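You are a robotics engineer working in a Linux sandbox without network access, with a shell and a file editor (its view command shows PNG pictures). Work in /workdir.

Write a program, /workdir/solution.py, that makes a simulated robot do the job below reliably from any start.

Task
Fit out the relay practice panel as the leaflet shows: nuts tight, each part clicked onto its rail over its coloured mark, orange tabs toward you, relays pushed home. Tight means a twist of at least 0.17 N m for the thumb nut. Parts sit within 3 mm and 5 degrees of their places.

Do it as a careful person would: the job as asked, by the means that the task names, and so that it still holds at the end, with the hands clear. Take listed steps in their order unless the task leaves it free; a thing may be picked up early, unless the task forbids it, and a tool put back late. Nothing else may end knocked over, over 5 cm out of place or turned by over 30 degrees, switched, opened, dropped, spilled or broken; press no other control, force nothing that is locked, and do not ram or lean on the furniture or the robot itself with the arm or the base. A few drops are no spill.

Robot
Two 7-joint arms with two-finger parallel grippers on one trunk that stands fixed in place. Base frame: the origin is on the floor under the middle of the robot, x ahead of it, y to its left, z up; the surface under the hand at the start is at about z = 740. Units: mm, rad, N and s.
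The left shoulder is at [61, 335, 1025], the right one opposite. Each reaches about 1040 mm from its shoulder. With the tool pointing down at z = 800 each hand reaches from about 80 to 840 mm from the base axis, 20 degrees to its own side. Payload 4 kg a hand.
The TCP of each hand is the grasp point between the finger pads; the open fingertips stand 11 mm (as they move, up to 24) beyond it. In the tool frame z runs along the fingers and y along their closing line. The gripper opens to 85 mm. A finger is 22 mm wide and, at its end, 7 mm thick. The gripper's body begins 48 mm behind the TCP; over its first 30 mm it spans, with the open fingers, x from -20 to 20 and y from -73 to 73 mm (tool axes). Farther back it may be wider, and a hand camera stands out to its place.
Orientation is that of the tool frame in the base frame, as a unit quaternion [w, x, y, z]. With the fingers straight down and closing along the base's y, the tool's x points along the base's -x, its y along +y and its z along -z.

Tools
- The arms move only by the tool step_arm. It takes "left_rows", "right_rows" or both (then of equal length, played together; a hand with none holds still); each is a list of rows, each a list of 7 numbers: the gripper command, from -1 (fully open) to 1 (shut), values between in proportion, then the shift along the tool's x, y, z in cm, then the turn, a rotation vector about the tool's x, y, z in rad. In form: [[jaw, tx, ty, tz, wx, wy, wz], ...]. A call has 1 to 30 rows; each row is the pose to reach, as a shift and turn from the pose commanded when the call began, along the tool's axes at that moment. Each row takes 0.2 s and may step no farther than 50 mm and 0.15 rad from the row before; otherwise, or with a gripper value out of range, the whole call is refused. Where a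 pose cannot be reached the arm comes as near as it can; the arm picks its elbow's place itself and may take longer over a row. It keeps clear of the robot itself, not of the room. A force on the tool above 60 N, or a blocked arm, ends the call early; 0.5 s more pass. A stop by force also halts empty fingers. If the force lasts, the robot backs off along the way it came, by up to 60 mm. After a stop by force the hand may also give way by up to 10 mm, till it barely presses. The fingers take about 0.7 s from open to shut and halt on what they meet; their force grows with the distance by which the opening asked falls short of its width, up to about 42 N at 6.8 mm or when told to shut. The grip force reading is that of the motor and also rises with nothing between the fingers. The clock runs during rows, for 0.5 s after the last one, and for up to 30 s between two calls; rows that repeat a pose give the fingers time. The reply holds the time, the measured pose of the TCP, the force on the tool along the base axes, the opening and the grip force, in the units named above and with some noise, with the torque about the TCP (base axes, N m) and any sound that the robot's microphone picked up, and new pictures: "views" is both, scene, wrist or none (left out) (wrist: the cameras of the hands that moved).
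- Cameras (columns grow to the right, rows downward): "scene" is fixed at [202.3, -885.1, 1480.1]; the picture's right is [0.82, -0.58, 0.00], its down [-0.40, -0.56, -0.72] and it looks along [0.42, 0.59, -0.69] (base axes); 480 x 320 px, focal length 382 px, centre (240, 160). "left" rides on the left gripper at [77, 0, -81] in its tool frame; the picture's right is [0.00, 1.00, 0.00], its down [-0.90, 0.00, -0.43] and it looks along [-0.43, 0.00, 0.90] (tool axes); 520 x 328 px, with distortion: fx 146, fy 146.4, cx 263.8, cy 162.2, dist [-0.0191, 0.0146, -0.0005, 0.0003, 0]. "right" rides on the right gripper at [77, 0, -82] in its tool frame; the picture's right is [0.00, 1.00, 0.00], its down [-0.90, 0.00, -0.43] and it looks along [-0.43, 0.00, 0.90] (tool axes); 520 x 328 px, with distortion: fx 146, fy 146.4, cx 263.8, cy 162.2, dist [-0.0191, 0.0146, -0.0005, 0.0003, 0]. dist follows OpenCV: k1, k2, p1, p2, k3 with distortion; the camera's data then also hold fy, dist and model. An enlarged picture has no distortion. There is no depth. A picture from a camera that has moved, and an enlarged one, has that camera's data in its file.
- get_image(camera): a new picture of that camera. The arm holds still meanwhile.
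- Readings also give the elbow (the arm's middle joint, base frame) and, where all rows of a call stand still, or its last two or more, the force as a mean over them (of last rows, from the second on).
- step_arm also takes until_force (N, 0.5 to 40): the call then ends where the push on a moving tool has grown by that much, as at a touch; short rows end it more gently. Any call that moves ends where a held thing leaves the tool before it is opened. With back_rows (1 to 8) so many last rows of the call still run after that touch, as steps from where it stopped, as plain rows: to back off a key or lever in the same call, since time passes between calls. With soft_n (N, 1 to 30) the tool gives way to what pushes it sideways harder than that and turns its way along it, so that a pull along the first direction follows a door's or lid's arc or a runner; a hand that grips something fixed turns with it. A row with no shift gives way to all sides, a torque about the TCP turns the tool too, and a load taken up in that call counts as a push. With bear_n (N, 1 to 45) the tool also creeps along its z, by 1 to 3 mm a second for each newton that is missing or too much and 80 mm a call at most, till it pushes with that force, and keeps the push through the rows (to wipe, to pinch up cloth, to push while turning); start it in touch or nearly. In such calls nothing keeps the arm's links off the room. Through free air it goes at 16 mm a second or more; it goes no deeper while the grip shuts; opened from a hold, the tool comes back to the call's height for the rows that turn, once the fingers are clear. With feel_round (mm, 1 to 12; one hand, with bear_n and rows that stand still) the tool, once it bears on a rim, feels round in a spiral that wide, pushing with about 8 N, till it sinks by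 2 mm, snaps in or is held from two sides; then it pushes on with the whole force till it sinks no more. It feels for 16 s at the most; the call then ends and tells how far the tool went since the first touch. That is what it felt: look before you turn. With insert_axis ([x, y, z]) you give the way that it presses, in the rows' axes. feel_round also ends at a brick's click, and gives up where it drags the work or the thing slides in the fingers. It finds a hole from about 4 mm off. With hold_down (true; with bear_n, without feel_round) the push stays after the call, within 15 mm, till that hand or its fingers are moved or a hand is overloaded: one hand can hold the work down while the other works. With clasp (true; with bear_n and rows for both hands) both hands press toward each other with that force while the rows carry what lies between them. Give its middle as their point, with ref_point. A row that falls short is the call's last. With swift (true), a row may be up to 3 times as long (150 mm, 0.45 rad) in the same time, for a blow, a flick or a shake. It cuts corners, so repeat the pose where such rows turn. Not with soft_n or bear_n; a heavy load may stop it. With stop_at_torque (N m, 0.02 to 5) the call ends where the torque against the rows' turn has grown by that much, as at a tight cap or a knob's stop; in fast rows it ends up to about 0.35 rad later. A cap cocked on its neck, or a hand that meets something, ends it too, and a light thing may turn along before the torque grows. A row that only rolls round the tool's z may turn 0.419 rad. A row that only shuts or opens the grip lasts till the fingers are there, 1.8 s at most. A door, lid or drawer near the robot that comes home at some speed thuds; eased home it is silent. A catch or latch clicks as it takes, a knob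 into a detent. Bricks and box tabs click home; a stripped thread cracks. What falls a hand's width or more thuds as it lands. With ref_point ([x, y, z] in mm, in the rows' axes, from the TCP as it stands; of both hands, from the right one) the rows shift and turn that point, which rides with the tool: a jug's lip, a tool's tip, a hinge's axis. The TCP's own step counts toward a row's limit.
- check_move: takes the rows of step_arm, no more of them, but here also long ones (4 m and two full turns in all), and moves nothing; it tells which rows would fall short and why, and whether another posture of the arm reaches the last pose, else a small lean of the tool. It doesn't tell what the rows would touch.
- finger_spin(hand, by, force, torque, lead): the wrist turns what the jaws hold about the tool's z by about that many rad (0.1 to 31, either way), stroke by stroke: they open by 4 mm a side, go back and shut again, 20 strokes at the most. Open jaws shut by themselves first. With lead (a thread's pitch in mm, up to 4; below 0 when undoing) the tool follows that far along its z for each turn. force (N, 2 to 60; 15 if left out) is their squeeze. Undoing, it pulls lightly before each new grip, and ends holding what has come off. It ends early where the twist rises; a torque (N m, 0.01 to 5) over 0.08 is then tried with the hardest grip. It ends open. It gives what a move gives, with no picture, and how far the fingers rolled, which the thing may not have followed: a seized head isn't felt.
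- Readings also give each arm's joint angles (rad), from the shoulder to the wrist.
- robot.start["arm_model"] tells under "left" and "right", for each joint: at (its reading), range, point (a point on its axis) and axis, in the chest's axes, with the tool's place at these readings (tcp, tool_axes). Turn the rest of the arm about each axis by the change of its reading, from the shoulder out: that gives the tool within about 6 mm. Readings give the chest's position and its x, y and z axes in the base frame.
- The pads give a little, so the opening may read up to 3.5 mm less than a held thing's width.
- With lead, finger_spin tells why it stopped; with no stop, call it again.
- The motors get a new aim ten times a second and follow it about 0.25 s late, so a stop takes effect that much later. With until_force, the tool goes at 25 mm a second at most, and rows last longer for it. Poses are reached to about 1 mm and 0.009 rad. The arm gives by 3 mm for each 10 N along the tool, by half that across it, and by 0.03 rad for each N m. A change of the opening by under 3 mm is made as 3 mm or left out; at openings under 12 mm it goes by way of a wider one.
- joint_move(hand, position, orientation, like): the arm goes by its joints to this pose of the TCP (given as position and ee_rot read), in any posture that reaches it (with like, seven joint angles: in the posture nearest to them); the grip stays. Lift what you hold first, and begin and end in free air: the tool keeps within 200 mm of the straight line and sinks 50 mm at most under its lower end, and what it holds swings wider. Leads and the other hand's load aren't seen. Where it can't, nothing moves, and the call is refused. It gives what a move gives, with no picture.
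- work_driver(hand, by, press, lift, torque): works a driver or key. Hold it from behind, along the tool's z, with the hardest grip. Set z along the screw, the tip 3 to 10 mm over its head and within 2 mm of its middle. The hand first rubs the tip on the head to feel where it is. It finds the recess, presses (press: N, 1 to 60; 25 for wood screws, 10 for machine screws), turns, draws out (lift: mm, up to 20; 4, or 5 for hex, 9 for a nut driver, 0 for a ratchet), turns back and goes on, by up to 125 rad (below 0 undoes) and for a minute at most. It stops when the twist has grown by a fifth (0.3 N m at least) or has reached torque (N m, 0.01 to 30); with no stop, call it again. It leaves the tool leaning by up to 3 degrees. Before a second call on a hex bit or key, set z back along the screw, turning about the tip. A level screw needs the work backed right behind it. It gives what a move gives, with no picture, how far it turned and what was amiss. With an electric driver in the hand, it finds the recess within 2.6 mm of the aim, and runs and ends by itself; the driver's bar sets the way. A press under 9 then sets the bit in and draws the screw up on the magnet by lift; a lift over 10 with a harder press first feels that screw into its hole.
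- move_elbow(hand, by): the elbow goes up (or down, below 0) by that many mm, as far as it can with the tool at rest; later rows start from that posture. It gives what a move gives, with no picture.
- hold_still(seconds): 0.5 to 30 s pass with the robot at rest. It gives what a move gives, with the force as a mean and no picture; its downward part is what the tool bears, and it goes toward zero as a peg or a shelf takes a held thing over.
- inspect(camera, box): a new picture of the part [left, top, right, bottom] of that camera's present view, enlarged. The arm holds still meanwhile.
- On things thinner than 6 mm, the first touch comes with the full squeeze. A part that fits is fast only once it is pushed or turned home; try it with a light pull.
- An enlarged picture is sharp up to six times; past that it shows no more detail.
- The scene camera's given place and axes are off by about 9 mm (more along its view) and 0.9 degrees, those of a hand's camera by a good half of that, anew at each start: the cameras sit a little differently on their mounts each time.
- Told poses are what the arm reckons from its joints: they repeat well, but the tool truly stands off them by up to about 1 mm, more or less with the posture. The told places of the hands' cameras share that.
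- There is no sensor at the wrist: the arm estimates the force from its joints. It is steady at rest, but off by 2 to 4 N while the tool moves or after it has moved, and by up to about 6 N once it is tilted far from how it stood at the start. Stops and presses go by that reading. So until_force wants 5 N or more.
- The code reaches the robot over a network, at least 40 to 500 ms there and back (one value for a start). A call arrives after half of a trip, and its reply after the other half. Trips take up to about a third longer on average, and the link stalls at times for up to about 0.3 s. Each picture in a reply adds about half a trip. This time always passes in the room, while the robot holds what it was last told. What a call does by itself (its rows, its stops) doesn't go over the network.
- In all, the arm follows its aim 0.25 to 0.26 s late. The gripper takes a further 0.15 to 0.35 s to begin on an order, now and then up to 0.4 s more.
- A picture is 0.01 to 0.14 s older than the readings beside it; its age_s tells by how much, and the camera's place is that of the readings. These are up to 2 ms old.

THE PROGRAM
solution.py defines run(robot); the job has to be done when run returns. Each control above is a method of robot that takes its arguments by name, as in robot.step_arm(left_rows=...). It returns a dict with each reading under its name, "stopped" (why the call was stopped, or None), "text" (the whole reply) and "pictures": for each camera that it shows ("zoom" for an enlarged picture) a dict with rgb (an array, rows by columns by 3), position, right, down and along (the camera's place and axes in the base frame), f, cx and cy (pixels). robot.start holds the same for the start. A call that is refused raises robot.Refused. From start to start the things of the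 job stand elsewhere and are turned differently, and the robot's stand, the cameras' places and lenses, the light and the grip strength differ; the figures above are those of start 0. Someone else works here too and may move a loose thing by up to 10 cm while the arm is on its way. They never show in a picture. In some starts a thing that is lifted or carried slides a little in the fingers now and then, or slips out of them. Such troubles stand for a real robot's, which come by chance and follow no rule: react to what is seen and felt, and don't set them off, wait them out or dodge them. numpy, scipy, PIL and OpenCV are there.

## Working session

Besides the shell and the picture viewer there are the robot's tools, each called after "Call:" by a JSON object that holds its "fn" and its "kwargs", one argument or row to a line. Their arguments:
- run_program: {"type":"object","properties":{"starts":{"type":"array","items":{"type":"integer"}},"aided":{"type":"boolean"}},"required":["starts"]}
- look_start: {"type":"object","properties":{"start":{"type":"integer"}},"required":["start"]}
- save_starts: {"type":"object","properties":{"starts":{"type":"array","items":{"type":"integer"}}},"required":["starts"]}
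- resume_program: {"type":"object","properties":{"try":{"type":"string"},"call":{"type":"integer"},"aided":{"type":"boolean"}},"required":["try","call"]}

Start 0 reads:
clock: 0.0
left_position: [535.7, 90.7, 1014.4]
left_ee_rot: [0.0, 0.0, 1.0, 0.0]
left_wrist_force: [0.0, 0.0, 0.0]
left_torque: [0.0, 0.0, 0.0]
left_finger_gap: 85.2
left_grip_force: 0.0
left_joint angles: [0.206, 0.611, -0.492, 1.182, 0.278, 1.414, 2.477]
left_elbow: [295.1, 287.0, 1371.0]
right_position: [474.5, -265.7, 1029.8]
right_ee_rot: [0.001, 0.0, 1.0, 0.0]
right_wrist_force: [0.0, 0.0, 0.0]
right_torque: [0.0, 0.0, 0.0]
right_finger_gap: 85.2
right_grip_force: 0.1
right_joint angles: [-0.648, 0.654, -1.401, 1.55, 0.646, 1.484, 2.365]
right_elbow: [253.8, -490.0, 1362.9]
chest position: [0.1, 0.0, 1024.7]
chest axes: [[1.0, 0.0004, 0.0], [-0.0004, 1.0, 0.0], [0.0, 0.0, 1.0]]
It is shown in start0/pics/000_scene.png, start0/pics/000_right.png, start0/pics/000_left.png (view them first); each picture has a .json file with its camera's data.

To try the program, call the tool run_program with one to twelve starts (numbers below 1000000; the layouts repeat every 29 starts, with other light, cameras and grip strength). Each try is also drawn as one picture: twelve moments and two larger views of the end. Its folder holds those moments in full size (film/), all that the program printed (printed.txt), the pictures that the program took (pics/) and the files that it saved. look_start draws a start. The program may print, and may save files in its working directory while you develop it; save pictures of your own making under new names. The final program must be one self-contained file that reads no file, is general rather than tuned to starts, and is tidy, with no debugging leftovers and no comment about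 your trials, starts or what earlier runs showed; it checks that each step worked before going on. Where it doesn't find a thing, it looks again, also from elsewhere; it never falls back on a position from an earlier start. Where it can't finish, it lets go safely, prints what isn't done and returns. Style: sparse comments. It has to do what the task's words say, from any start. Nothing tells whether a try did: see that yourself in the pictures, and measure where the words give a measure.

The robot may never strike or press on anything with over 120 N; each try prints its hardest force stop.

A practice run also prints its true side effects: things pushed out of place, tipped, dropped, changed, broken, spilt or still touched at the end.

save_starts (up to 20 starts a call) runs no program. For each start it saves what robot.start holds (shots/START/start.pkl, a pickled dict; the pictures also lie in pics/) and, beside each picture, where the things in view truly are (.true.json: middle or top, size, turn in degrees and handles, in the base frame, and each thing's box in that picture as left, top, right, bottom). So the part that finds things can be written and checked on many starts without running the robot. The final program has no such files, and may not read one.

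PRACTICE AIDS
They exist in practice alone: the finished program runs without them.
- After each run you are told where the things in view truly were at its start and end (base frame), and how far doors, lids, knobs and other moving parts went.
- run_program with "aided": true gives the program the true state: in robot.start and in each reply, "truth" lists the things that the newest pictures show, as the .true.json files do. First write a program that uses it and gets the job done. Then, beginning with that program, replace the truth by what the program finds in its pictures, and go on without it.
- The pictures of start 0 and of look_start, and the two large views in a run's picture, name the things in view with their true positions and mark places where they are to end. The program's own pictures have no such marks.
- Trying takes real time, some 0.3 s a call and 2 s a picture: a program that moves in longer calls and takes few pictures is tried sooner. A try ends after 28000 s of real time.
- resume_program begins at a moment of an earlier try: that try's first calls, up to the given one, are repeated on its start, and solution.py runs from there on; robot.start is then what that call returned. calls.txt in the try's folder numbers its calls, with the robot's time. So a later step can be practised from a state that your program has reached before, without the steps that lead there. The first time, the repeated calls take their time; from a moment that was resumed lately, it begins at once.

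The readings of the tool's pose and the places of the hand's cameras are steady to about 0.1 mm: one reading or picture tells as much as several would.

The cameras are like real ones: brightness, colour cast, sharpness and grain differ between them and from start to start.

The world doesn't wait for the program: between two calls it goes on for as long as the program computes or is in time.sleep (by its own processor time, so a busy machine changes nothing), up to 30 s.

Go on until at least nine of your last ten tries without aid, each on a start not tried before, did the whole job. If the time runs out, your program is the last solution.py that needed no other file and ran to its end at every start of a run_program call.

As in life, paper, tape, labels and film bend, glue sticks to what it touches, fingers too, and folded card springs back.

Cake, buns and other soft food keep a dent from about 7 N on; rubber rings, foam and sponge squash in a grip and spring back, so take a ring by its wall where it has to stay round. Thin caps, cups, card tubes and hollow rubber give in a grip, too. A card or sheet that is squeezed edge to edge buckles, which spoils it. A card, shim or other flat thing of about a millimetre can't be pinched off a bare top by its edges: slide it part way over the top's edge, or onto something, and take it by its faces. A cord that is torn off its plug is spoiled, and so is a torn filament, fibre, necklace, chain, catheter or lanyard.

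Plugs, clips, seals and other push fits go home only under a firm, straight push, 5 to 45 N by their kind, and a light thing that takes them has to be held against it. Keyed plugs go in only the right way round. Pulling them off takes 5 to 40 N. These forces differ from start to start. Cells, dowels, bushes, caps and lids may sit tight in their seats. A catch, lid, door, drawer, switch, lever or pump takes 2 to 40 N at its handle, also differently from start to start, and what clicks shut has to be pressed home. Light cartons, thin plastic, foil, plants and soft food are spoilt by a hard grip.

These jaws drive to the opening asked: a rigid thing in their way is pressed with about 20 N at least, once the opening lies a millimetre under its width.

```bash
cd /workdir; ls -laR . | head -50; cat start0/pics/*.json; nproc; free -g; python3 -c "import cv2, scipy, numpy; print(cv2.__version__, scipy.__version__, numpy.__version__)"
```

```text
.:
total 16
drwxr-xr-x  4 agent agent 4096 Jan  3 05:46 .
drwxr-xr-x 22 root  root  4096 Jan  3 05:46 ..
drwxr-xr-x  2 agent agent 4096 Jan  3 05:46 pics
drwxr-xr-x  3 agent agent 4096 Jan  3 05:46 start0

./pics:
total 8
drwxr-xr-x 2 agent agent 4096 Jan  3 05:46 .
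drwxr-xr-x 4 agent agent 4096 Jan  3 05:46 ..

./start0:
total 12
drwxr-xr-x 3 agent agent 4096 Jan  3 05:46 .
drwxr-xr-x 4 agent agent 4096 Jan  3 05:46 ..
drwxr-xr-x 2 agent agent 4096 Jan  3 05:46 pics

./start0/pics:
total 852
drwxr-xr-x 2 agent agent   4096 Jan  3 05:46 .
drwxr-xr-x 3 agent agent   4096 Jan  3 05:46 ..
-rw-r--r-- 1 agent agent    272 Jan  1  1970 000_left.json
-rw-r--r-- 1 agent agent 298920 Jan  1  1970 000_left.png
-rw-r--r-- 1 agent agent    270 Jan  1  1970 000_right.json
-rw-r--r-- 1 agent agent 281092 Jan  1  1970 000_right.png
-rw-r--r-- 1 agent agent    196 Jan  1  1970 000_scene.json
-rw-r--r-- 1 agent agent 266751 Jan  1  1970 000_scene.png
{"position": [457.7, 90.3, 1095.2], "right": [-0.0004, 1.0, -0.0001], "down": [0.9027, 0.0004, 0.4302], "along": [0.4302, 0.0001, -0.9027], "f": 146.0, "cx": 263.8, "cy": 162.2, "fy": 146.4, "dist": [-0.0191, 0.0146, -0.0005, 0.0003, 0], "model": "radial", "age_s": 0.072}{"position": [398.7, -265.9, 1111.1], "right": [0.0, 1.0, 0.0006], "down": [0.9021, -0.0003, 0.4315], "along": [0.4315, 0.0005, -0.9021], "f": 146.0, "cx": 263.8, "cy": 162.2, "fy": 146.4, "dist": [-0.0191, 0.0146, -0.0005, 0.0003, 0], "model": "radial", "age_s": 0.076}{"position": [202.3, -885.1, 1480.1], "right": [0.8166, -0.5772, 0.0], "down": [-0.3981, -0.5633, -0.724], "along": [0.4179, 0.5912, -0.6898], "f": 381.7, "cx": 240.0, "cy": 160.0, "age_s": 0.096}2
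               total        used        free      shared  buff/cache   available
Mem:               3           0           3           0           0           3
Swap:              0           0           0
4.12.0 1.16.1 2.3.5
```

View /workdir/start0/pics/000_scene.png

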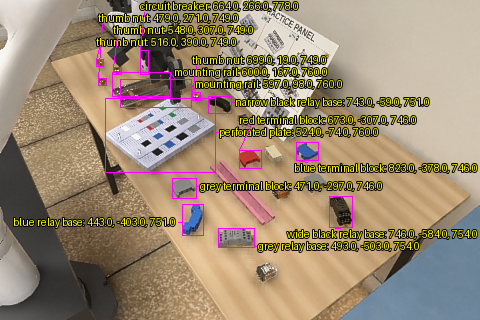

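View /workdir/start0/pics/000_right.png

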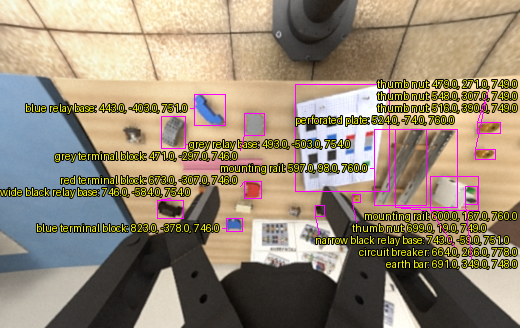

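View /workdir/start0/pics/000_left.png

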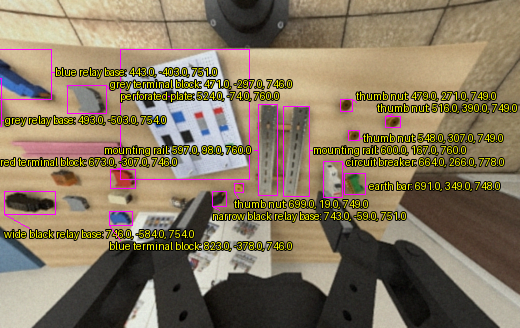

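Call:
{"fn": "save_starts", "kwargs": {
  "starts": [0,1,2,3,4,5,6,7,8,9,10,11,12,13]
}}

```text
shots/0: start.pkl, pics/000_scene.true.json, pics/000_right.true.json, pics/000_left.true.json
shots/1: start.pkl, pics/000_scene.true.json, pics/000_right.true.json, pics/000_left.true.json
shots/2: start.pkl, pics/000_scene.true.json, pics/000_right.true.json, pics/000_left.true.json
shots/3: start.pkl, pics/000_scene.true.json, pics/000_right.true.json, pics/000_left.true.json
shots/4: start.pkl, pics/000_scene.true.json, pics/000_right.true.json, pics/000_left.true.json
shots/5: start.pkl, pics/000_scene.true.json, pics/000_right.true.json, pics/000_left.true.json
shots/6: start.pkl, pics/000_scene.true.json, pics/000_right.true.json, pics/000_left.true.json
shots/7: start.pkl, pics/000_scene.true.json, pics/000_right.true.json, pics/000_left.true.json
shots/8: start.pkl, pics/000_scene.true.json, pics/000_right.true.json, pics/000_left.true.json
shots/9: start.pkl, pics/000_scene.true.json, pics/000_right.true.json, pics/000_left.true.json
shots/10: start.pkl, pics/000_scene.true.json, pics/000_right.true.json, pics/000_left.true.json
shots/11: start.pkl, pics/000_scene.true.json, pics/000_right.true.json, pics/000_left.true.json
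shots/12: start.pkl, pics/000_scene.true.json, pics/000_right.true.json, pics/000_left.true.json
shots/13: start.pkl, pics/000_scene.true.json, pics/000_right.true.json, pics/000_left.true.json
```

Call:
{"fn": "look_start", "kwargs": {
  "start": 0
}}

```text
clock: 0.0
left_position: [535.7, 90.7, 1014.4]
left_ee_rot: [0.0, 0.0, 1.0, 0.0]
left_wrist_force: [0.0, 0.0, 0.0]
left_torque: [0.0, 0.0, 0.0]
left_finger_gap: 85.2
left_grip_force: 0.0
left_joint angles: [0.206, 0.611, -0.492, 1.182, 0.278, 1.414, 2.477]
left_elbow: [295.1, 287.0, 1371.0]
right_position: [474.5, -265.7, 1029.8]
right_ee_rot: [0.001, 0.0, 1.0, 0.0]
right_wrist_force: [0.0, 0.0, 0.0]
right_torque: [0.0, 0.0, 0.0]
right_finger_gap: 85.2
right_grip_force: 0.1
right_joint angles: [-0.648, 0.654, -1.401, 1.55, 0.646, 1.484, 2.365]
right_elbow: [253.8, -490.0, 1362.9]
chest position: [0.1, 0.0, 1024.7]
chest axes: [[1.0, 0.0004, 0.0], [-0.0004, 1.0, 0.0], [0.0, 0.0, 1.0]]
pictures: runs/002_start0/pics/000_scene.png, runs/002_start0/pics/000_right.png, runs/002_start0/pics/000_left.png
```

```bash
cd /workdir; ls -R shots/0; cat shots/0/pics/000_scene.true.json; echo; cat shots/0/pics/000_left.true.json; python3 -c "
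import pickle
d=pickle.load(open('shots/0/start.pkl','rb'))
for k,v in d.items():
    if k=='pictures':
        for c,p in v.items(): print(c,{a:(b if a!='rgb' else b.shape) for a,b in p.items()})
    else: print(k,':',v)
"
```

```text
shots/0:
pics
start.pkl

shots/0/pics:
000_left.json
000_left.png
000_left.true.json
000_right.json
000_right.png
000_right.true.json
000_scene.json
000_scene.png
000_scene.true.json
{"time_s": 0.0, "things": [{"name": "perforated plate", "centre": [524.0, -74.0, 760.0], "size": [250.0, 200.0, 40.0], "yaw": 12.0, "tilt": 0, "foot_top_z": [740.0, 780.0], "box": [105, 98, 215, 172]}, {"name": "mounting rail", "centre": [597.0, 98.0, 760.0], "size": [236.0, 35.0, 8.0], "yaw": -2.0, "tilt": 0, "foot_top_z": [756.0, 763.0], "box": [120, 79, 191, 107]}, {"name": "mounting rail", "centre": [600.0, 167.0, 760.0], "size": [236.0, 35.0, 8.0], "yaw": -2.0, "tilt": 0, "foot_top_z": [756.0, 763.0], "box": [112, 72, 170, 96]}, {"name": "thumb nut", "centre": [516.0, 390.0, 749.0], "size": [24.0, 24.0, 18.0], "yaw": 127.0, "tilt": 0, "foot_top_z": [740.0, 758.0], "box": [96, 59, 103, 66]}, {"name": "thumb nut", "centre": [548.0, 307.0, 749.0], "size": [24.0, 24.0, 18.0], "yaw": 28.0, "tilt": 0, "foot_top_z": [740.0, 758.0], "box": [113, 67, 121, 74]}, {"name": "thumb nut", "centre": [699.0, 19.0, 749.0], "size": [24.0, 24.0, 18.0], "yaw": -180.0, "tilt": 0, "foot_top_z": [740.0, 758.0], "box": [192, 92, 200, 100]}, {"name": "thumb nut", "centre": [479.0, 271.0, 749.0], "size": [24.0, 24.0, 18.0], "yaw": 16.0, "tilt": 0, "foot_top_z": [740.0, 758.0], "box": [98, 78, 106, 85]}, {"name": "wide black relay base", "centre": [746.0, -584.0, 754.0], "size": [30.0, 80.0, 29.0], "yaw": -25.0, "tilt": 0, "foot_top_z": [740.0, 769.0], "box": [329, 196, 352, 227]},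 {"name": "narrow black relay base", "centre": [743.0, -59.0, 751.0], "size": [23.0, 80.0, 29.0], "yaw": -164.0, "tilt": 90, "foot_top_z": [740.0, 763.0], "box": [208, 96, 231, 113]}, {"name": "grey relay base", "centre": [493.0, -503.0, 754.0], "size": [30.0, 80.0, 29.0], "yaw": 59.0, "tilt": 0, "foot_top_z": [740.0, 769.0], "box": [218, 228, 254, 247]}, {"name": "blue relay base", "centre": [443.0, -403.0, 751.0], "size": [23.0, 80.0, 29.0], "yaw": 127.0, "tilt": 90, "foot_top_z": [740.0, 763.0], "box": [182, 204, 203, 235]}, {"name": "circuit breaker", "centre": [664.0, 266.0, 778.0], "size": [18.0, 80.0, 77.0], "yaw": -80.0, "tilt": 0, "foot_top_z": [740.0, 817.0], "box": [140, 50, 148, 74]}, {"name": "earth bar", "centre": [691.0, 349.0, 748.0], "size": [16.0, 56.0, 38.0], "yaw": -58.0, "tilt": 90, "foot_top_z": [740.0, 756.0]}, {"name": "grey terminal block", "centre": [471.0, -297.0, 746.0], "size": [12.0, 50.0, 46.0], "yaw": 85.0, "tilt": 90, "foot_top_z": [740.0, 752.0], "box": [172, 178, 196, 198]}, {"name": "blue terminal block", "centre": [823.0, -378.0, 746.0], "size": [12.0, 50.0, 46.0], "yaw": -180.0, "tilt": 90, "foot_top_z": [740.0, 752.0], "box": [296, 142, 318, 160]}, {"name": "red terminal block", "centre": [673.0, -307.0, 746.0], "size": [12.0, 50.0, 46.0], "yaw": 82.0, "tilt": 90, "foot_top_z": [740.0, 752.0], "box": [239, 150, 261, 168]}]}
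{"time_s": 0.0, "things": [{"name": "perforated plate", "centre": [524.0, -74.0, 760.0], "size": [250.0, 200.0, 40.0], "yaw": 12.0, "tilt": 0, "foot_top_z": [740.0, 780.0], "box": [120, 49, 249, 179]}, {"name": "mounting rail", "centre": [597.0, 98.0, 760.0], "size": [236.0, 35.0, 8.0], "yaw": -2.0, "tilt": 0, "foot_top_z": [756.0, 763.0], "box": [258, 104, 277, 195]}, {"name": "mounting rail", "centre": [600.0, 167.0, 760.0], "size": [236.0, 35.0, 8.0], "yaw": -2.0, "tilt": 0, "foot_top_z": [756.0, 763.0], "box": [283, 106, 309, 196]}, {"name": "thumb nut", "centre": [516.0, 390.0, 749.0], "size": [24.0, 24.0, 18.0], "yaw": 127.0, "tilt": 0, "foot_top_z": [740.0, 758.0], "box": [385, 116, 400, 127]}, {"name": "thumb nut", "centre": [548.0, 307.0, 749.0], "size": [24.0, 24.0, 18.0], "yaw": 28.0, "tilt": 0, "foot_top_z": [740.0, 758.0], "box": [348, 130, 359, 140]}, {"name": "thumb nut", "centre": [699.0, 19.0, 749.0], "size": [24.0, 24.0, 18.0], "yaw": -180.0, "tilt": 0, "foot_top_z": [740.0, 758.0], "box": [234, 183, 243, 192]}, {"name": "thumb nut", "centre": [479.0, 271.0, 749.0], "size": [24.0, 24.0, 18.0], "yaw": 16.0, "tilt": 0, "foot_top_z": [740.0, 758.0], "box": [340, 99, 352, 111]}, {"name": "wide black relay base", "centre": [746.0, -584.0, 754.0], "size": [30.0, 80.0, 29.0], "yaw": -25.0, "tilt": 0, "foot_top_z": [740.0, 769.0], "box": [4, 191, 55, 214]}, {"name": "narrow black relay base", "centre": [743.0, -59.0, 751.0], "size": [23.0, 80.0, 29.0], "yaw": -164.0, "tilt": 90, "foot_top_z": [740.0, 763.0], "box": [212, 191, 226, 206]}, {"name": "grey relay base", "centre": [493.0, -503.0, 754.0], "size": [30.0, 80.0, 29.0], "yaw": 59.0, "tilt": 0, "foot_top_z": [740.0, 769.0], "box": [-70, 78, 1, 126]}, {"name": "blue relay base", "centre": [443.0, -403.0, 751.0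], "size": [23.0, 80.0, 29.0], "yaw": 127.0, "tilt": 90, "foot_top_z": [740.0, 763.0], "box": [-37, 49, 51, 99]}, {"name": "circuit breaker", "centre": [664.0, 266.0, 778.0], "size": [18.0, 80.0, 77.0], "yaw": -80.0, "tilt": 0, "foot_top_z": [740.0, 817.0], "box": [323, 161, 342, 197]}, {"name": "earth bar", "centre": [691.0, 349.0, 748.0], "size": [16.0, 56.0, 38.0], "yaw": -58.0, "tilt": 90, "foot_top_z": [740.0, 756.0], "box": [344, 173, 365, 194]}, {"name": "grey terminal block", "centre": [471.0, -297.0, 746.0], "size": [12.0, 50.0, 46.0], "yaw": 85.0, "tilt": 90, "foot_top_z": [740.0, 752.0], "box": [67, 85, 106, 113]}, {"name": "blue terminal block", "centre": [823.0, -378.0, 746.0], "size": [12.0, 50.0, 46.0], "yaw": -180.0, "tilt": 90, "foot_top_z": [740.0, 752.0], "box": [109, 211, 132, 225]}, {"name": "red terminal block", "centre": [673.0, -307.0, 746.0], "size": [12.0, 50.0, 46.0], "yaw": 82.0, "tilt": 90, "foot_top_z": [740.0, 752.0], "box": [110, 169, 135, 188]}]}stopped : None
text : clock: 0.0
left_position: [535.7, 90.7, 1014.4]
left_ee_rot: [0.0, 0.0, 1.0, 0.0]
left_wrist_force: [0.0, 0.0, 0.0]
left_torque: [0.0, 0.0, 0.0]
left_finger_gap: 85.2
left_grip_force: 0.0
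left_joint angles: [0.206, 0.611, -0.492, 1.182, 0.278, 1.414, 2.477]
left_elbow: [295.1, 287.0, 1371.0]
right_position: [474.5, -265.7, 1029.8]
right_ee_rot: [0.001, 0.0, 1.0, 0.0]
right_wrist_force: [0.0, 0.0, 0.0]
right_torque: [0.0, 0.0, 0.0]
right_finger_gap: 85.2
right_grip_force: 0.1
right_joint angles: [-0.648, 0.654, -1.401, 1.55, 0.646, 1.484, 2.365]
right_elbow: [253.8, -490.0, 1362.9]
chest position: [0.1, 0.0, 1024.7]
chest axes: [[1.0, 0.0004, 0.0], [-0.0004, 1.0, 0.0], [0.0, 0.0, 1.0]]
clock : 0.0
left_position : [535.7, 90.7, 1014.4]
left_ee_rot : [0.0, 0.0, 1.0, 0.0]
left_wrist_force : [0.0, 0.0, 0.0]
left_torque : [0.0, 0.0, 0.0]
left_finger_gap : 85.2
left_grip_force : 0.0
left_joint angles : [0.206, 0.611, -0.492, 1.182, 0.278, 1.414, 2.477]
left_elbow : [295.1, 287.0, 1371.0]
right_position : [474.5, -265.7, 1029.8]
right_ee_rot : [0.001, 0.0, 1.0, 0.0]
right_wrist_force : [0.0, 0.0, 0.0]
right_torque : [0.0, 0.0, 0.0]
right_finger_gap : 85.2
right_grip_force : 0.1
right_joint angles : [-0.648, 0.654, -1.401, 1.55, 0.646, 1.484, 2.365]
right_elbow : [253.8, -490.0, 1362.9]
chest position : [0.1, 0.0, 1024.7]
chest axes : [[1.0, 0.0004, 0.0], [-0.0004, 1.0, 0.0], [0.0, 0.0, 1.0]]
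scene {'position': array([ 202.3, -885.1, 1480.1]), 'right': array([ 0.8166, -0.5772,  0.    ]), 'down': array([-0.3981, -0.5633, -0.724 ]), 'along': array([ 0.4179,  0.5912, -0.6898]), 'f': 381.7, 'cx': 240.0, 'cy': 160.0, 'age_s': 0.096, 'rgb': (320, 480, 3)}
right {'position': array([ 398.7, -265.9, 1111.1]), 'right': array([0.e+00, 1.e+00, 6.e-04]), 'down': array([ 9.021e-01, -3.000e-04,  4.315e-01]), 'along': array([ 4.315e-01,  5.000e-04, -9.021e-01]), 'f': 146.0, 'cx': 263.8, 'cy': 162.2, 'fy': 146.4, 'dist': array([-0.0191,  0.0146, -0.0005,  0.0003,  0.    ]), 'model': 'radial', 'age_s': 0.076, 'rgb': (328, 520, 3)}
left {'position': array([ 457.7,   90.3, 1095.2]), 'right': array([-4.e-04,  1.e+00, -1.e-04]), 'down': array([9.027e-01, 4.000e-04, 4.302e-01]), 'along': array([ 4.302e-01,  1.000e-04, -9.027e-01]), 'f': 146.0, 'cx': 263.8, 'cy': 162.2, 'fy': 146.4, 'dist': array([-0.0191,  0.0146, -0.0005,  0.0003,  0.    ]), 'model': 'radial', 'age_s': 0.072, 'rgb': (328, 520, 3)}
arm_model : {'left': {'at': [0.2056, 0.61069, -0.49253, 1.18194, 0.27803, 1.41302, 2.47715], 'range': [[-3.05433, 3.05433], [-2.19911, 2.19911], [-3.05433, 3.05433], [0.03491, 2.53073], [-3.05433, 3.05433], [-2.04204, 2.04204], [-3.05433, 3.05433]], 'point': [[60.0, 330.0, -128.4], [61.1, 335.3, 0.0], [180.5, 316.9, 172.4], [295.0, 287.3, 346.4], [453.5, 155.3, 315.5], [535.8, 90.7, 298.9], [535.7, 90.5, 131.4]], 'axis': [[0.0, 0.0, -1.0], [0.2041, 0.9789, 0.0], [0.5613, -0.117, 0.8193], [0.5591, 0.7836, -0.2711], [0.7775, -0.609, -0.1569], [0.6166, 0.7872, 0.0], [0.0001, -0.0001, -1.0]], 'slides': [False, False, False, False, False, False, False], 'tcp': [535.7, 90.5, -10.6], 'tool_axes': [[-1.0, 0.0, -0.0001], [0.0, 1.0, -0.0001], [0.0001, -0.0001, -1.0]]}, 'right': {'at': [-0.64664, 0.65397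, -1.4015, 1.54985, 0.64664, 1.48318, 2.36457], 'range': [[-3.05433, 3.05433], [-2.19911, 2.19911], [-3.05433, 3.05433], [0.03491, 2.53073], [-3.05433, 3.05433], [-2.04204, 2.04204], [-3.05433, 3.05433]], 'point': [[60.0, -330.0, -128.4], [56.8, -334.3, 0.0], [155.1, -416.5, 167.0], [253.9, -489.8, 337.8], [398.7, -340.4, 323.7], [473.8, -266.3, 314.6], [474.0, -266.0, 147.1]], 'axis': [[0.0, 0.0, 1.0], [0.6026, 0.7981, 0.0], [-0.4855, 0.3666, -0.7936], [-0.5228, 0.6058, 0.5997], [-0.7107, -0.6983, 0.0858], [-0.7009, 0.7133, -0.0007], [-0.0017, -0.0007, 1.0]], 'slides': [False, False, False, False, False, False, False], 'tcp': [474.3, -265.9, 5.1], 'tool_axes': [[-1.0, 0.0004, -0.0017], [0.0004, 1.0, 0.0007], [0.0017, 0.0007, -1.0]]}}
```

```bash
cd /workdir; mkdir -p v; python3 -c "
from PIL import Image
ims=[Image.open(f'shots/{i}/pics/000_scene.png') for i in range(12)]
W=Image.new('RGB',(480*4,320*3))
for i,m in enumerate(ims): W.paste(m,(480*(i%4),320*(i//4)))
W.save('v/scenes.png')
Image.open('shots/0/pics/000_scene.png').resize((1440,960),Image.LANCZOS).save('v/s0.png')
"
```

```text
(no output)
```

View /workdir/v/scenes.png

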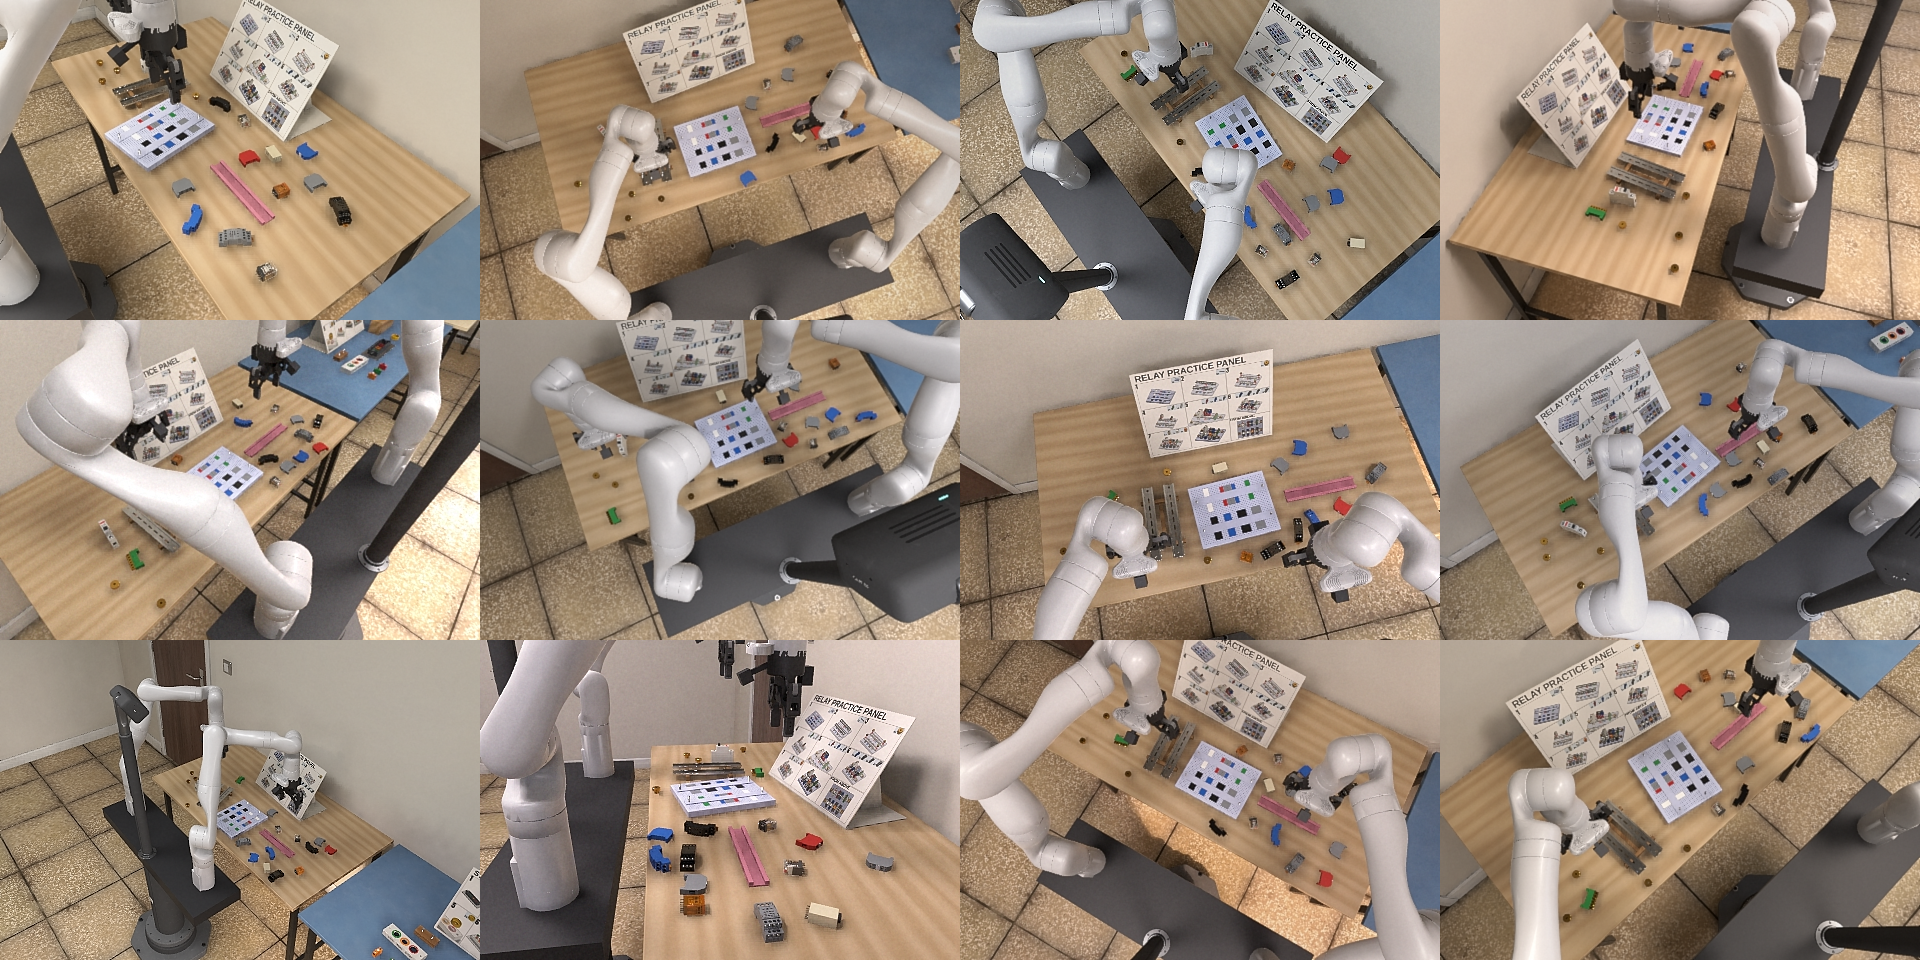

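View /workdir/v/s0.png

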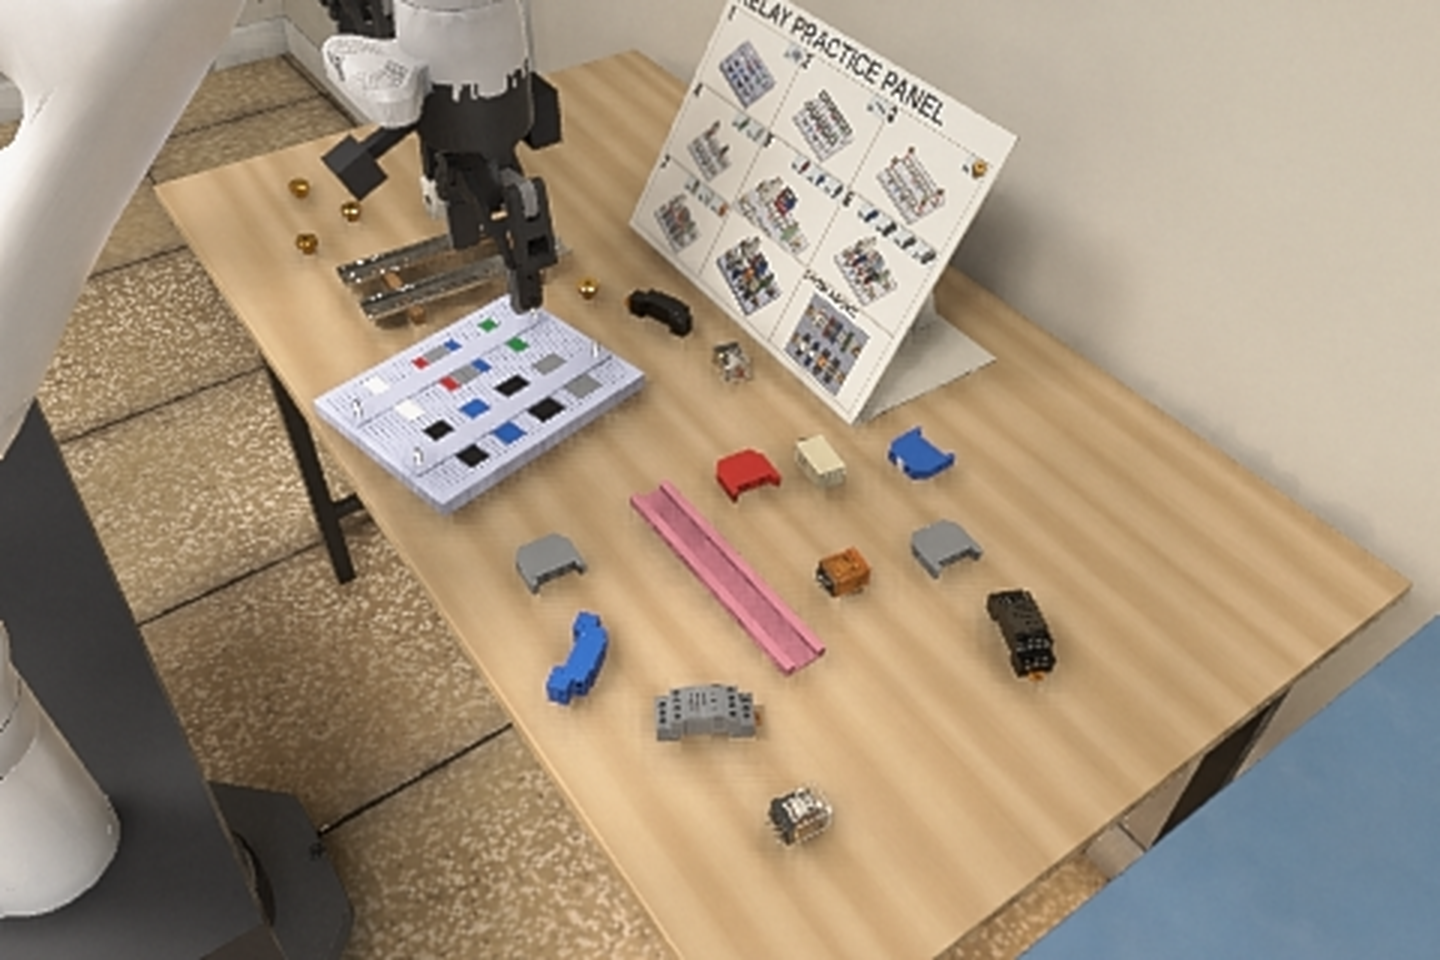

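Call:
{"fn": "save_starts", "kwargs": {
  "starts": [14,15,16,17,18,19,20,21,22,23,24,25,26,27,28]
}}

```text
shots/14: start.pkl, pics/000_scene.true.json, pics/000_right.true.json, pics/000_left.true.json
shots/15: start.pkl, pics/000_scene.true.json, pics/000_right.true.json, pics/000_left.true.json
shots/16: start.pkl, pics/000_scene.true.json, pics/000_right.true.json, pics/000_left.true.json
shots/17: start.pkl, pics/000_scene.true.json, pics/000_right.true.json, pics/000_left.true.json
shots/18: start.pkl, pics/000_scene.true.json, pics/000_right.true.json, pics/000_left.true.json
shots/19: start.pkl, pics/000_scene.true.json, pics/000_right.true.json, pics/000_left.true.json
shots/20: start.pkl, pics/000_scene.true.json, pics/000_right.true.json, pics/000_left.true.json
shots/21: start.pkl, pics/000_scene.true.json, pics/000_right.true.json, pics/000_left.true.json
shots/22: start.pkl, pics/000_scene.true.json, pics/000_right.true.json, pics/000_left.true.json
shots/23: start.pkl, pics/000_scene.true.json, pics/000_right.true.json, pics/000_left.true.json
shots/24: start.pkl, pics/000_scene.true.json, pics/000_right.true.json, pics/000_left.true.json
shots/25: start.pkl, pics/000_scene.true.json, pics/000_right.true.json, pics/000_left.true.json
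shots/26: start.pkl, pics/000_scene.true.json, pics/000_right.true.json, pics/000_left.true.json
shots/27: start.pkl, pics/000_scene.true.json, pics/000_right.true.json, pics/000_left.true.json
shots/28: start.pkl, pics/000_scene.true.json, pics/000_right.true.json, pics/000_left.true.json
```

```bash
cd /workdir; cat > tr.py <<'E'
import json,glob,collections,pickle
D=collections.defaultdict(list)
for s in range(29):
    seen={}
    for c in ['scene','left','right']:
        for t in json.load(open(f'shots/{s}/pics/000_{c}.true.json'))['things']:
            seen[(t['name'],tuple(t['centre']) if 'centre' in t else None)]=t
    for (n,_),t in seen.items(): D[n].append((s,t))
for n,l in D.items():
    print(n,len(l),set(tuple(t['size']) for s,t in l), set(k for s,t in l for k in t))
    print('   ',' '.join(f"{s}:{t['centre'][0]:.0f},{t['centre'][1]:.0f},{t['centre'][2]:.0f}/{t['yaw']:.0f}/{t['tilt']}" for s,t in l[:40]))
E
python3 tr.py
```

```text
perforated plate 29 {(250.0, 200.0, 40.0)} {'box', 'name', 'yaw', 'tilt', 'foot_top_z', 'size', 'centre'}
    0:524,-74,760/12/0 1:574,-39,760/-89/0 2:572,91,760/83/0 3:505,-6,760/-94/0 4:480,90,760/-90/0 5:478,-25,760/-89/0 6:630,-101,760/-87/0 7:584,78,760/98/0 8:447,-76,760/-178/0 9:430,74,760/-169/0 10:530,90,760/-90/0 11:599,-7,760/-10/0 12:485,32,760/-91/0 13:606,34,760/3/0 14:471,-6,760/-68/0 15:619,74,760/-178/0 16:580,51,760/-99/0 17:508,56,760/-91/0 18:477,99,760/-89/0 19:474,89,760/-92/0 20:669,-40,760/89/0 21:533,-4,760/84/0 22:562,-71,760/-91/0 23:583,-100,760/-92/0 24:506,-106,760/-89/0 25:444,16,760/-164/0 26:361,52,760/92/0 27:516,-56,760/-26/0 28:561,-34,760/-92/0
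mounting rail 58 {(236.0, 35.0, 8.0)} {'box', 'name', 'yaw', 'tilt', 'foot_top_z', 'size', 'centre'}
    0:597,98,760/-2/0 0:600,167,760/-2/0 1:603,152,760/-7/0 1:611,222,760/-7/0 2:525,290,760/0/0 2:525,360,760/0/0 3:492,203,760/-9/0 3:503,272,760/-9/0 4:498,300,760/2/0 4:496,370,760/2/0 5:478,179,760/-12/0 5:493,247,760/-12/0 6:635,91,760/-2/0 6:637,161,760/-2/0 7:539,298,760/6/0 7:531,367,760/6/0 8:471,114,760/21/0 8:445,179,760/21/0 9:417,250,760/-2/0 9:420,320,760/-2/0 10:556,271,760/4/0 10:551,341,760/4/0 11:561,205,760/5/0 11:556,274,760/5/0 12:532,253,760/10/0 12:520,322,760/10/0 13:579,245,760/-3/0 13:583,315,760/-3/0 14:468,212,760/0/0 14:468,282,760/0/0 15:592,245,760/4/0 15:587,315,760/4/0 16:575,240,760/0/0 16:575,310,760/0/0 17:458,256,760/1/0 17:457,326,760/1/0 18:488,298,760/13/0 18:473,366,760/13/0 19:471,272,760/-2/0 19:474,342,760/-2/0
thumb nut 116 {(24.0, 24.0, 18.0)} {'box', 'name', 'yaw', 'tilt', 'foot_top_z', 'size', 'centre'}
    0:516,390,749/127/0 0:548,307,749/28/0 0:699,19,749/-180/0 0:479,271,749/16/0 1:434,205,749/-16/0 1:404,334,749/103/0 1:482,299,749/-114/0 1:578,472,749/159/0 2:406,204,749/-56/0 2:448,590,749/161/0 2:502,472,749/-159/0 2:610,489,749/-69/0 3:334,420,749/-169/0 3:317,522,749/29/0 3:352,277,749/-157/0 3:504,432,749/41/0 4:368,248,749/77/0 4:682,340,749/56/0 4:425,542,749/160/0 4:294,492,749/41/0 5:691,303,749/153/0 5:462,454,749/-170/0 5:521,508,749/-77/0 5:314,219,749/24/0 6:797,84,749/-72/0 6:608,443,749/48/0 6:505,246,749/10/0 6:490,13,749/-11/0 7:411,563,749/-125/0 7:471,454,749/-5/0 7:605,592,749/114/0 7:553,611,749/-44/0 8:420,375,749/78/0 8:468,372,749/171/0 8:294,186,749/59/0 8:484,438,749/-97/0 9:590,530,749/-153/0 9:361,478,749/-18/0 9:246,137,749/-119/0 9:398,409,749/-50/0
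wide black relay base 29 {(30.0, 80.0, 29.0)} {'box', 'name', 'yaw', 'tilt', 'foot_top_z', 'size', 'centre'}
    0:746,-584,754/-25/0 1:665,-552,754/128/0 2:398,-367,754/-97/0 3:346,-129,754/-15/0 4:392,-416,754/-160/0 5:323,-107,754/162/0 6:479,-192,754/17/0 7:438,-419,754/-101/0 8:339,-506,754/86/0 9:312,-248,754/171/0 10:723,-340,754/53/0 11:465,-381,754/30/0 12:388,-333,754/105/0 13:503,-126,754/121/0 14:360,-312,754/-106/0 15:674,-274,754/-89/0 16:450,-324,754/121/0 17:341,-284,754/-44/0 18:394,-278,754/-72/0 19:433,-415,754/1/0 20:660,-571,754/-123/0 21:422,-518,754/-75/0 22:647,-558,754/-4/0 23:497,-425,754/103/0 24:359,-81,754/-16/0 25:381,-478,754/-116/0 26:294,-286,754/-83/0 27:728,-436,754/-22/0 28:398,-373,754/77/0
narrow black relay base 29 {(23.0, 80.0, 29.0)} {'box', 'name', 'yaw', 'tilt', 'foot_top_z', 'size', 'centre'}
    0:743,-59,751/-164/90 1:500,-241,751/42/90 2:400,75,751/-131/90 3:568,-202,751/108/90 4:414,-99,751/144/90 5:307,78,751/-32/90 6:519,-280,754/-102/0 7:398,-82,751/-13/90 8:593,-478,751/-4/90 9:349,-130,751/65/90 10:367,6,751/-19/90 11:404,-118,751/15/90 12:424,-165,751/-179/90 13:409,-88,751/-32/90 14:377,-480,751/-174/90 15:480,-403,751/-86/90 16:737,-276,751/121/90 17:360,-1,751/-161/90 18:458,-376,751/-108/90 19:585,-116,751/-99/90 20:495,1,751/-144/90 21:753,-362,751/56/90 22:487,-261,754/-92/0 23:665,-597,751/-78/90 24:350,-285,751/107/90 25:287,-214,751/67/90 26:302,-185,751/-134/90 27:431,-247,751/-70/90 28:382,-102,751/160/90
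grey relay base 29 {(30.0, 80.0, 29.0)} {'box', 'name', 'yaw', 'tilt', 'foot_top_z', 'size', 'centre'}
    0:493,-503,754/59/0 1:848,-448,754/-160/0 2:480,-252,754/-2/0 3:388,-468,754/149/0 4:384,-302,754/-81/0 5:322,-384,754/-3/0 6:649,-579,754/-146/0 7:344,-196,754/-1/0 8:352,-237,754/-116/0 9:425,-457,754/-179/0 10:391,-280,754/-104/0 11:478,-485,754/-154/0 12:591,-434,754/-1/0 13:429,-402,754/78/0 14:296,-416,754/0/0 15:559,-451,754/7/0 16:539,-451,754/-156/0 17:396,-488,754/45/0 18:769,-134,754/-91/0 19:347,-297,754/-78/0 20:508,-309,754/78/0 21:328,-417,754/-121/0 22:484,-340,754/34/0 23:491,-308,754/-66/0 24:438,-576,754/-114/0 25:560,-212,754/-11/0 26:581,-102,754/63/0 27:405,-439,754/-92/0 28:706,-513,754/56/0
blue relay base 29 {(23.0, 80.0, 29.0)} {'box', 'name', 'yaw', 'tilt', 'foot_top_z', 'size', 'centre'}
    0:443,-403,751/127/90 1:446,-544,751/4/90 2:427,-143,751/-21/90 3:420,-224,751/-176/90 4:618,-198,751/-69/90 5:343,-504,751/164/90 6:538,-338,754/-74/0 7:406,85,751/-123/90 8:415,-376,751/158/90 9:251,-253,751/14/90 10:449,-181,751/-72/90 11:396,-436,751/-4/90 12:710,-168,751/59/90 13:479,-210,754/-88/0 14:415,-219,751/13/90 15:445,-25,751/158/90 16:404,-58,751/43/90 17:559,-306,751/3/90 18:371,-151,751/-121/90 19:395,-124,751/116/90 20:769,-550,751/-17/90 21:376,-254,751/51/90 22:773,-394,751/-118/90 23:429,-69,751/-158/90 24:330,-376,751/-177/90 25:418,-180,751/171/90 26:571,-217,751/-180/90 27:553,-576,751/150/90 28:408,-270,751/-99/90
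circuit breaker 29 {(18.0, 80.0, 77.0)} {'box', 'name', 'yaw', 'tilt', 'foot_top_z', 'size', 'centre'}
    0:664,266,778/-80/0 1:713,323,778/-67/0 2:672,424,778/-118/0 3:534,350,778/-88/0 4:562,467,778/-100/0 5:593,378,778/-104/0 6:649,284,778/-60/0 7:582,490,778/-56/0 8:449,276,778/-91/0 9:483,391,778/-95/0 10:610,483,778/-63/0 11:708,334,778/-79/0 12:556,431,778/-64/0 13:742,391,778/-122/0 14:487,361,778/-101/0 15:529,419,778/-120/0 16:727,388,778/-109/0 17:658,392,778/-114/0 18:567,470,778/-57/0 19:563,420,778/-89/0 20:717,300,778/-115/0 21:488,343,778/-82/0 22:600,305,778/-81/0 23:640,286,778/-96/0 24:462,242,778/-90/0 25:575,337,778/-71/0 26:576,419,778/-76/0 27:567,287,778/-87/0 28:615,284,778/-98/0
earth bar 29 {(16.0, 56.0, 38.0)} {'box', 'name', 'yaw', 'tilt', 'foot_top_z', 'size', 'centre'}
    0:691,349,748/-58/90 1:587,333,748/-151/90 2:419,517,748/-87/90 3:598,410,748/-92/90 4:447,464,748/72/90 5:357,499,748/94/90 6:743,282,748/-137/90 7:677,463,748/-5/90 8:671,203,748/113/90 9:583,260,748/172/90 10:487,477,748/-170/90 11:483,430,748/-149/90 12:313,436,748/-38/90 13:495,451,748/119/90 14:699,300,748/-137/90 15:412,454,748/-136/90 16:412,187,748/-93/90 17:643,300,748/107/90 18:616,569,748/153/90 19:513,565,748/45/90 20:582,321,748/161/90 21:520,421,748/0/90 22:455,412,748/34/90 23:726,374,748/126/90 24:315,144,748/112/90 25:321,325,748/-10/90 26:454,448,748/118/90 27:807,163,748/43/90 28:367,201,748/147/90
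grey terminal block 29 {(12.0, 50.0, 46.0)} {'box', 'name', 'yaw', 'tilt', 'foot_top_z', 'size', 'centre'}
    0:471,-297,746/85/90 1:672,-218,746/61/90 2:625,-232,746/-16/90 3:635,-186,746/-29/90 4:338,-124,746/-3/90 5:572,-323,746/49/90 6:743,-288,746/-57/90 7:424,11,746/92/90 8:625,-146,746/99/90 9:703,-314,746/-128/90 10:625,-163,746/-158/90 11:680,-335,746/-125/90 12:328,-176,746/-23/90 13:605,-431,746/-17/90 14:552,-340,746/-173/90 15:717,-88,746/70/90 16:671,-451,746/-175/90 17:576,-210,746/-145/90 18:553,-80,746/95/90 19:318,6,746/-58/90 20:500,-415,746/-166/90 21:568,-341,746/157/90 22:475,-442,746/115/90 23:746,-140,746/-173/90 24:667,-522,746/-174/90 25:738,-424,746/-70/90 26:653,-215,746/179/90 27:459,-352,746/80/90 28:707,-402,746/17/90
blue terminal block 29 {(12.0, 50.0, 46.0)} {'box', 'name', 'yaw', 'tilt', 'foot_top_z', 'size', 'centre'}
    0:823,-378,746/-180/90 1:407,-108,746/15/90 2:703,-265,746/-31/90 3:552,-475,746/11/90 4:330,-201,746/179/90 5:400,-397,746/24/90 6:790,-367,746/-113/90 7:745,-168,746/-131/90 8:331,-348,746/-51/90 9:258,-137,746/65/90 10:709,-178,746/-21/90 11:682,-496,746/-160/90 12:633,-36,746/12/90 13:470,-277,746/-176/90 14:558,-412,746/83/90 15:507,-192,746/11/90 16:668,-364,746/35/90 17:579,-116,746/174/90 18:343,-361,746/-120/90 19:625,-391,746/79/90 20:738,-303,746/-173/90 21:339,-154,746/48/90 22:682,-310,746/-90/90 23:797,-525,746/-176/90 24:575,-272,746/-88/90 25:638,45,746/-171/90 26:517,133,746/-150/90 27:643,-398,746/26/90 28:603,-265,746/166/90
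red terminal block 29 {(12.0, 50.0, 46.0)} {'box', 'name', 'yaw', 'tilt', 'foot_top_z', 'size', 'centre'}
    0:673,-307,746/82/90 1:492,-406,746/-77/90 2:811,-172,746/-169/90 3:395,-331,746/-14/90 4:304,-289,746/-17/90 5:368,-204,746/-167/90 6:566,-441,746/131/90 7:660,-246,746/-170/90 8:661,-539,746/-176/90 9:590,-214,746/-52/90 10:397,-393,746/-79/90 11:814,-241,746/1/90 12:479,-417,746/166/90 13:842,-225,746/-80/90 14:648,-473,746/76/90 15:769,-218,746/-106/90 16:466,-193,746/-20/90 17:387,-175,746/101/90 18:567,-337,746/-148/90 19:625,161,746/161/90 20:821,-400,746/133/90 21:696,-279,746/-15/90 22:666,-391,746/44/90 23:678,-288,746/-62/90 24:405,-365,746/156/90 25:579,-372,746/47/90 26:448,-443,746/-96/90 27:651,-534,746/32/90 28:415,-498,746/-54/90
```

```bash
mkdir -p /workdir/src; cd /workdir; cat > src/dev.py <<'E'
import numpy as np, cv2, pickle, time, os
from scipy.spatial.transform import Rotation as Rot
DOWN=np.diag([-1.,1,-1])
def Rz(a): return Rot.from_rotvec([0,0,a]).as_matrix()
def Ry(a): return Rot.from_rotvec([0,a,0]).as_matrix()
def Rx(a): return Rot.from_rotvec([a,0,0]).as_matrix()
def q2R(q): return Rot.from_quat([q[1],q[2],q[3],q[0]]).as_matrix()
def R2q(R):
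    q=Rot.from_matrix(R).as_quat(); return [float(q[3]),float(q[0]),float(q[1]),float(q[2])]
class Arm:
    def __init__(s,robot,name):
        s.robot=robot; s.name=name; s.read(robot.start); s.cp=s.p.copy(); s.cR=s.R.copy(); s.jaw=-1
    def read(s,r):
        n=s.name; s.r=r
        s.p=np.array(r[n+'_position']); s.R=q2R(r[n+'_ee_rot']); s.gap=r[n+'_finger_gap']; s.F=np.array(r[n+'_wrist_force'])
    def move(s,p,R=None,jaw=None,step=40,rstep=.14,**kw):
        p=np.array(p,float); R=s.cR if R is None else R
        if jaw is not None: s.jaw=jaw
        p0,R0=s.cp,s.cR
        rv=Rot.from_matrix(R0.T@R).as_rotvec()
        n=int(max(1,np.ceil(np.linalg.norm(p-p0)/step),np.ceil(np.linalg.norm(rv)/rstep)))
        P=[(p0+(p-p0)*i/n,R0@Rot.from_rotvec(rv*i/n).as_matrix()) for i in range(1,n+1)]
        for k in range(0,n,30):
            rows=[[s.jaw,*(s.cR.T@(a-s.cp)/10),*Rot.from_matrix(s.cR.T@b).as_rotvec()] for a,b in P[k:k+30]]
            r=s.robot.step_arm(**{s.name+'_rows':[[float(x) for x in w] for w in rows]},**kw)
            s.read(r); s.cp,s.cR=P[k:k+30][-1]
            if r['stopped']: print('STOP',r['stopped']); s.cp,s.cR=s.p.copy(),s.R.copy(); break
        return r
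def save(name,o): pickle.dump(o,open(name+'.pkl','wb'))
E
cat > src/e1.py <<'E'
def run(robot):
    print(os.getcwd(), os.listdir('.'), dir(robot))
    print(robot.start.get('truth'))
    L=Arm(robot,'left'); Rr=Arm(robot,'right')
    r=L.move([450,300,1050]); print(r['text'])
    r=Rr.move([600,-110,1080],Ry(-0.55)@DOWN, jaw=-1, views='both'); print(r['text']); print(r.keys())
    r=Rr.move([620,-110,1020],Ry(-0.95)@DOWN, jaw=-1, views='both'); print(r['text'])
    for b in [[130,20,390,220],[180,50,270,130],[250,50,340,130],[180,110,270,190],[250,110,340,190]]:
        t=time.time()
        r=robot.inspect(camera='right',box=b); print(time.time()-t, r['text']); z=r['pictures']['zoom']; print({a:(b if a!='rgb' else b.shape) for a,b in z.items()})
    print(r.get('truth'))
E
cat src/dev.py src/e1.py > solution.py
```

```text
(no output)
```

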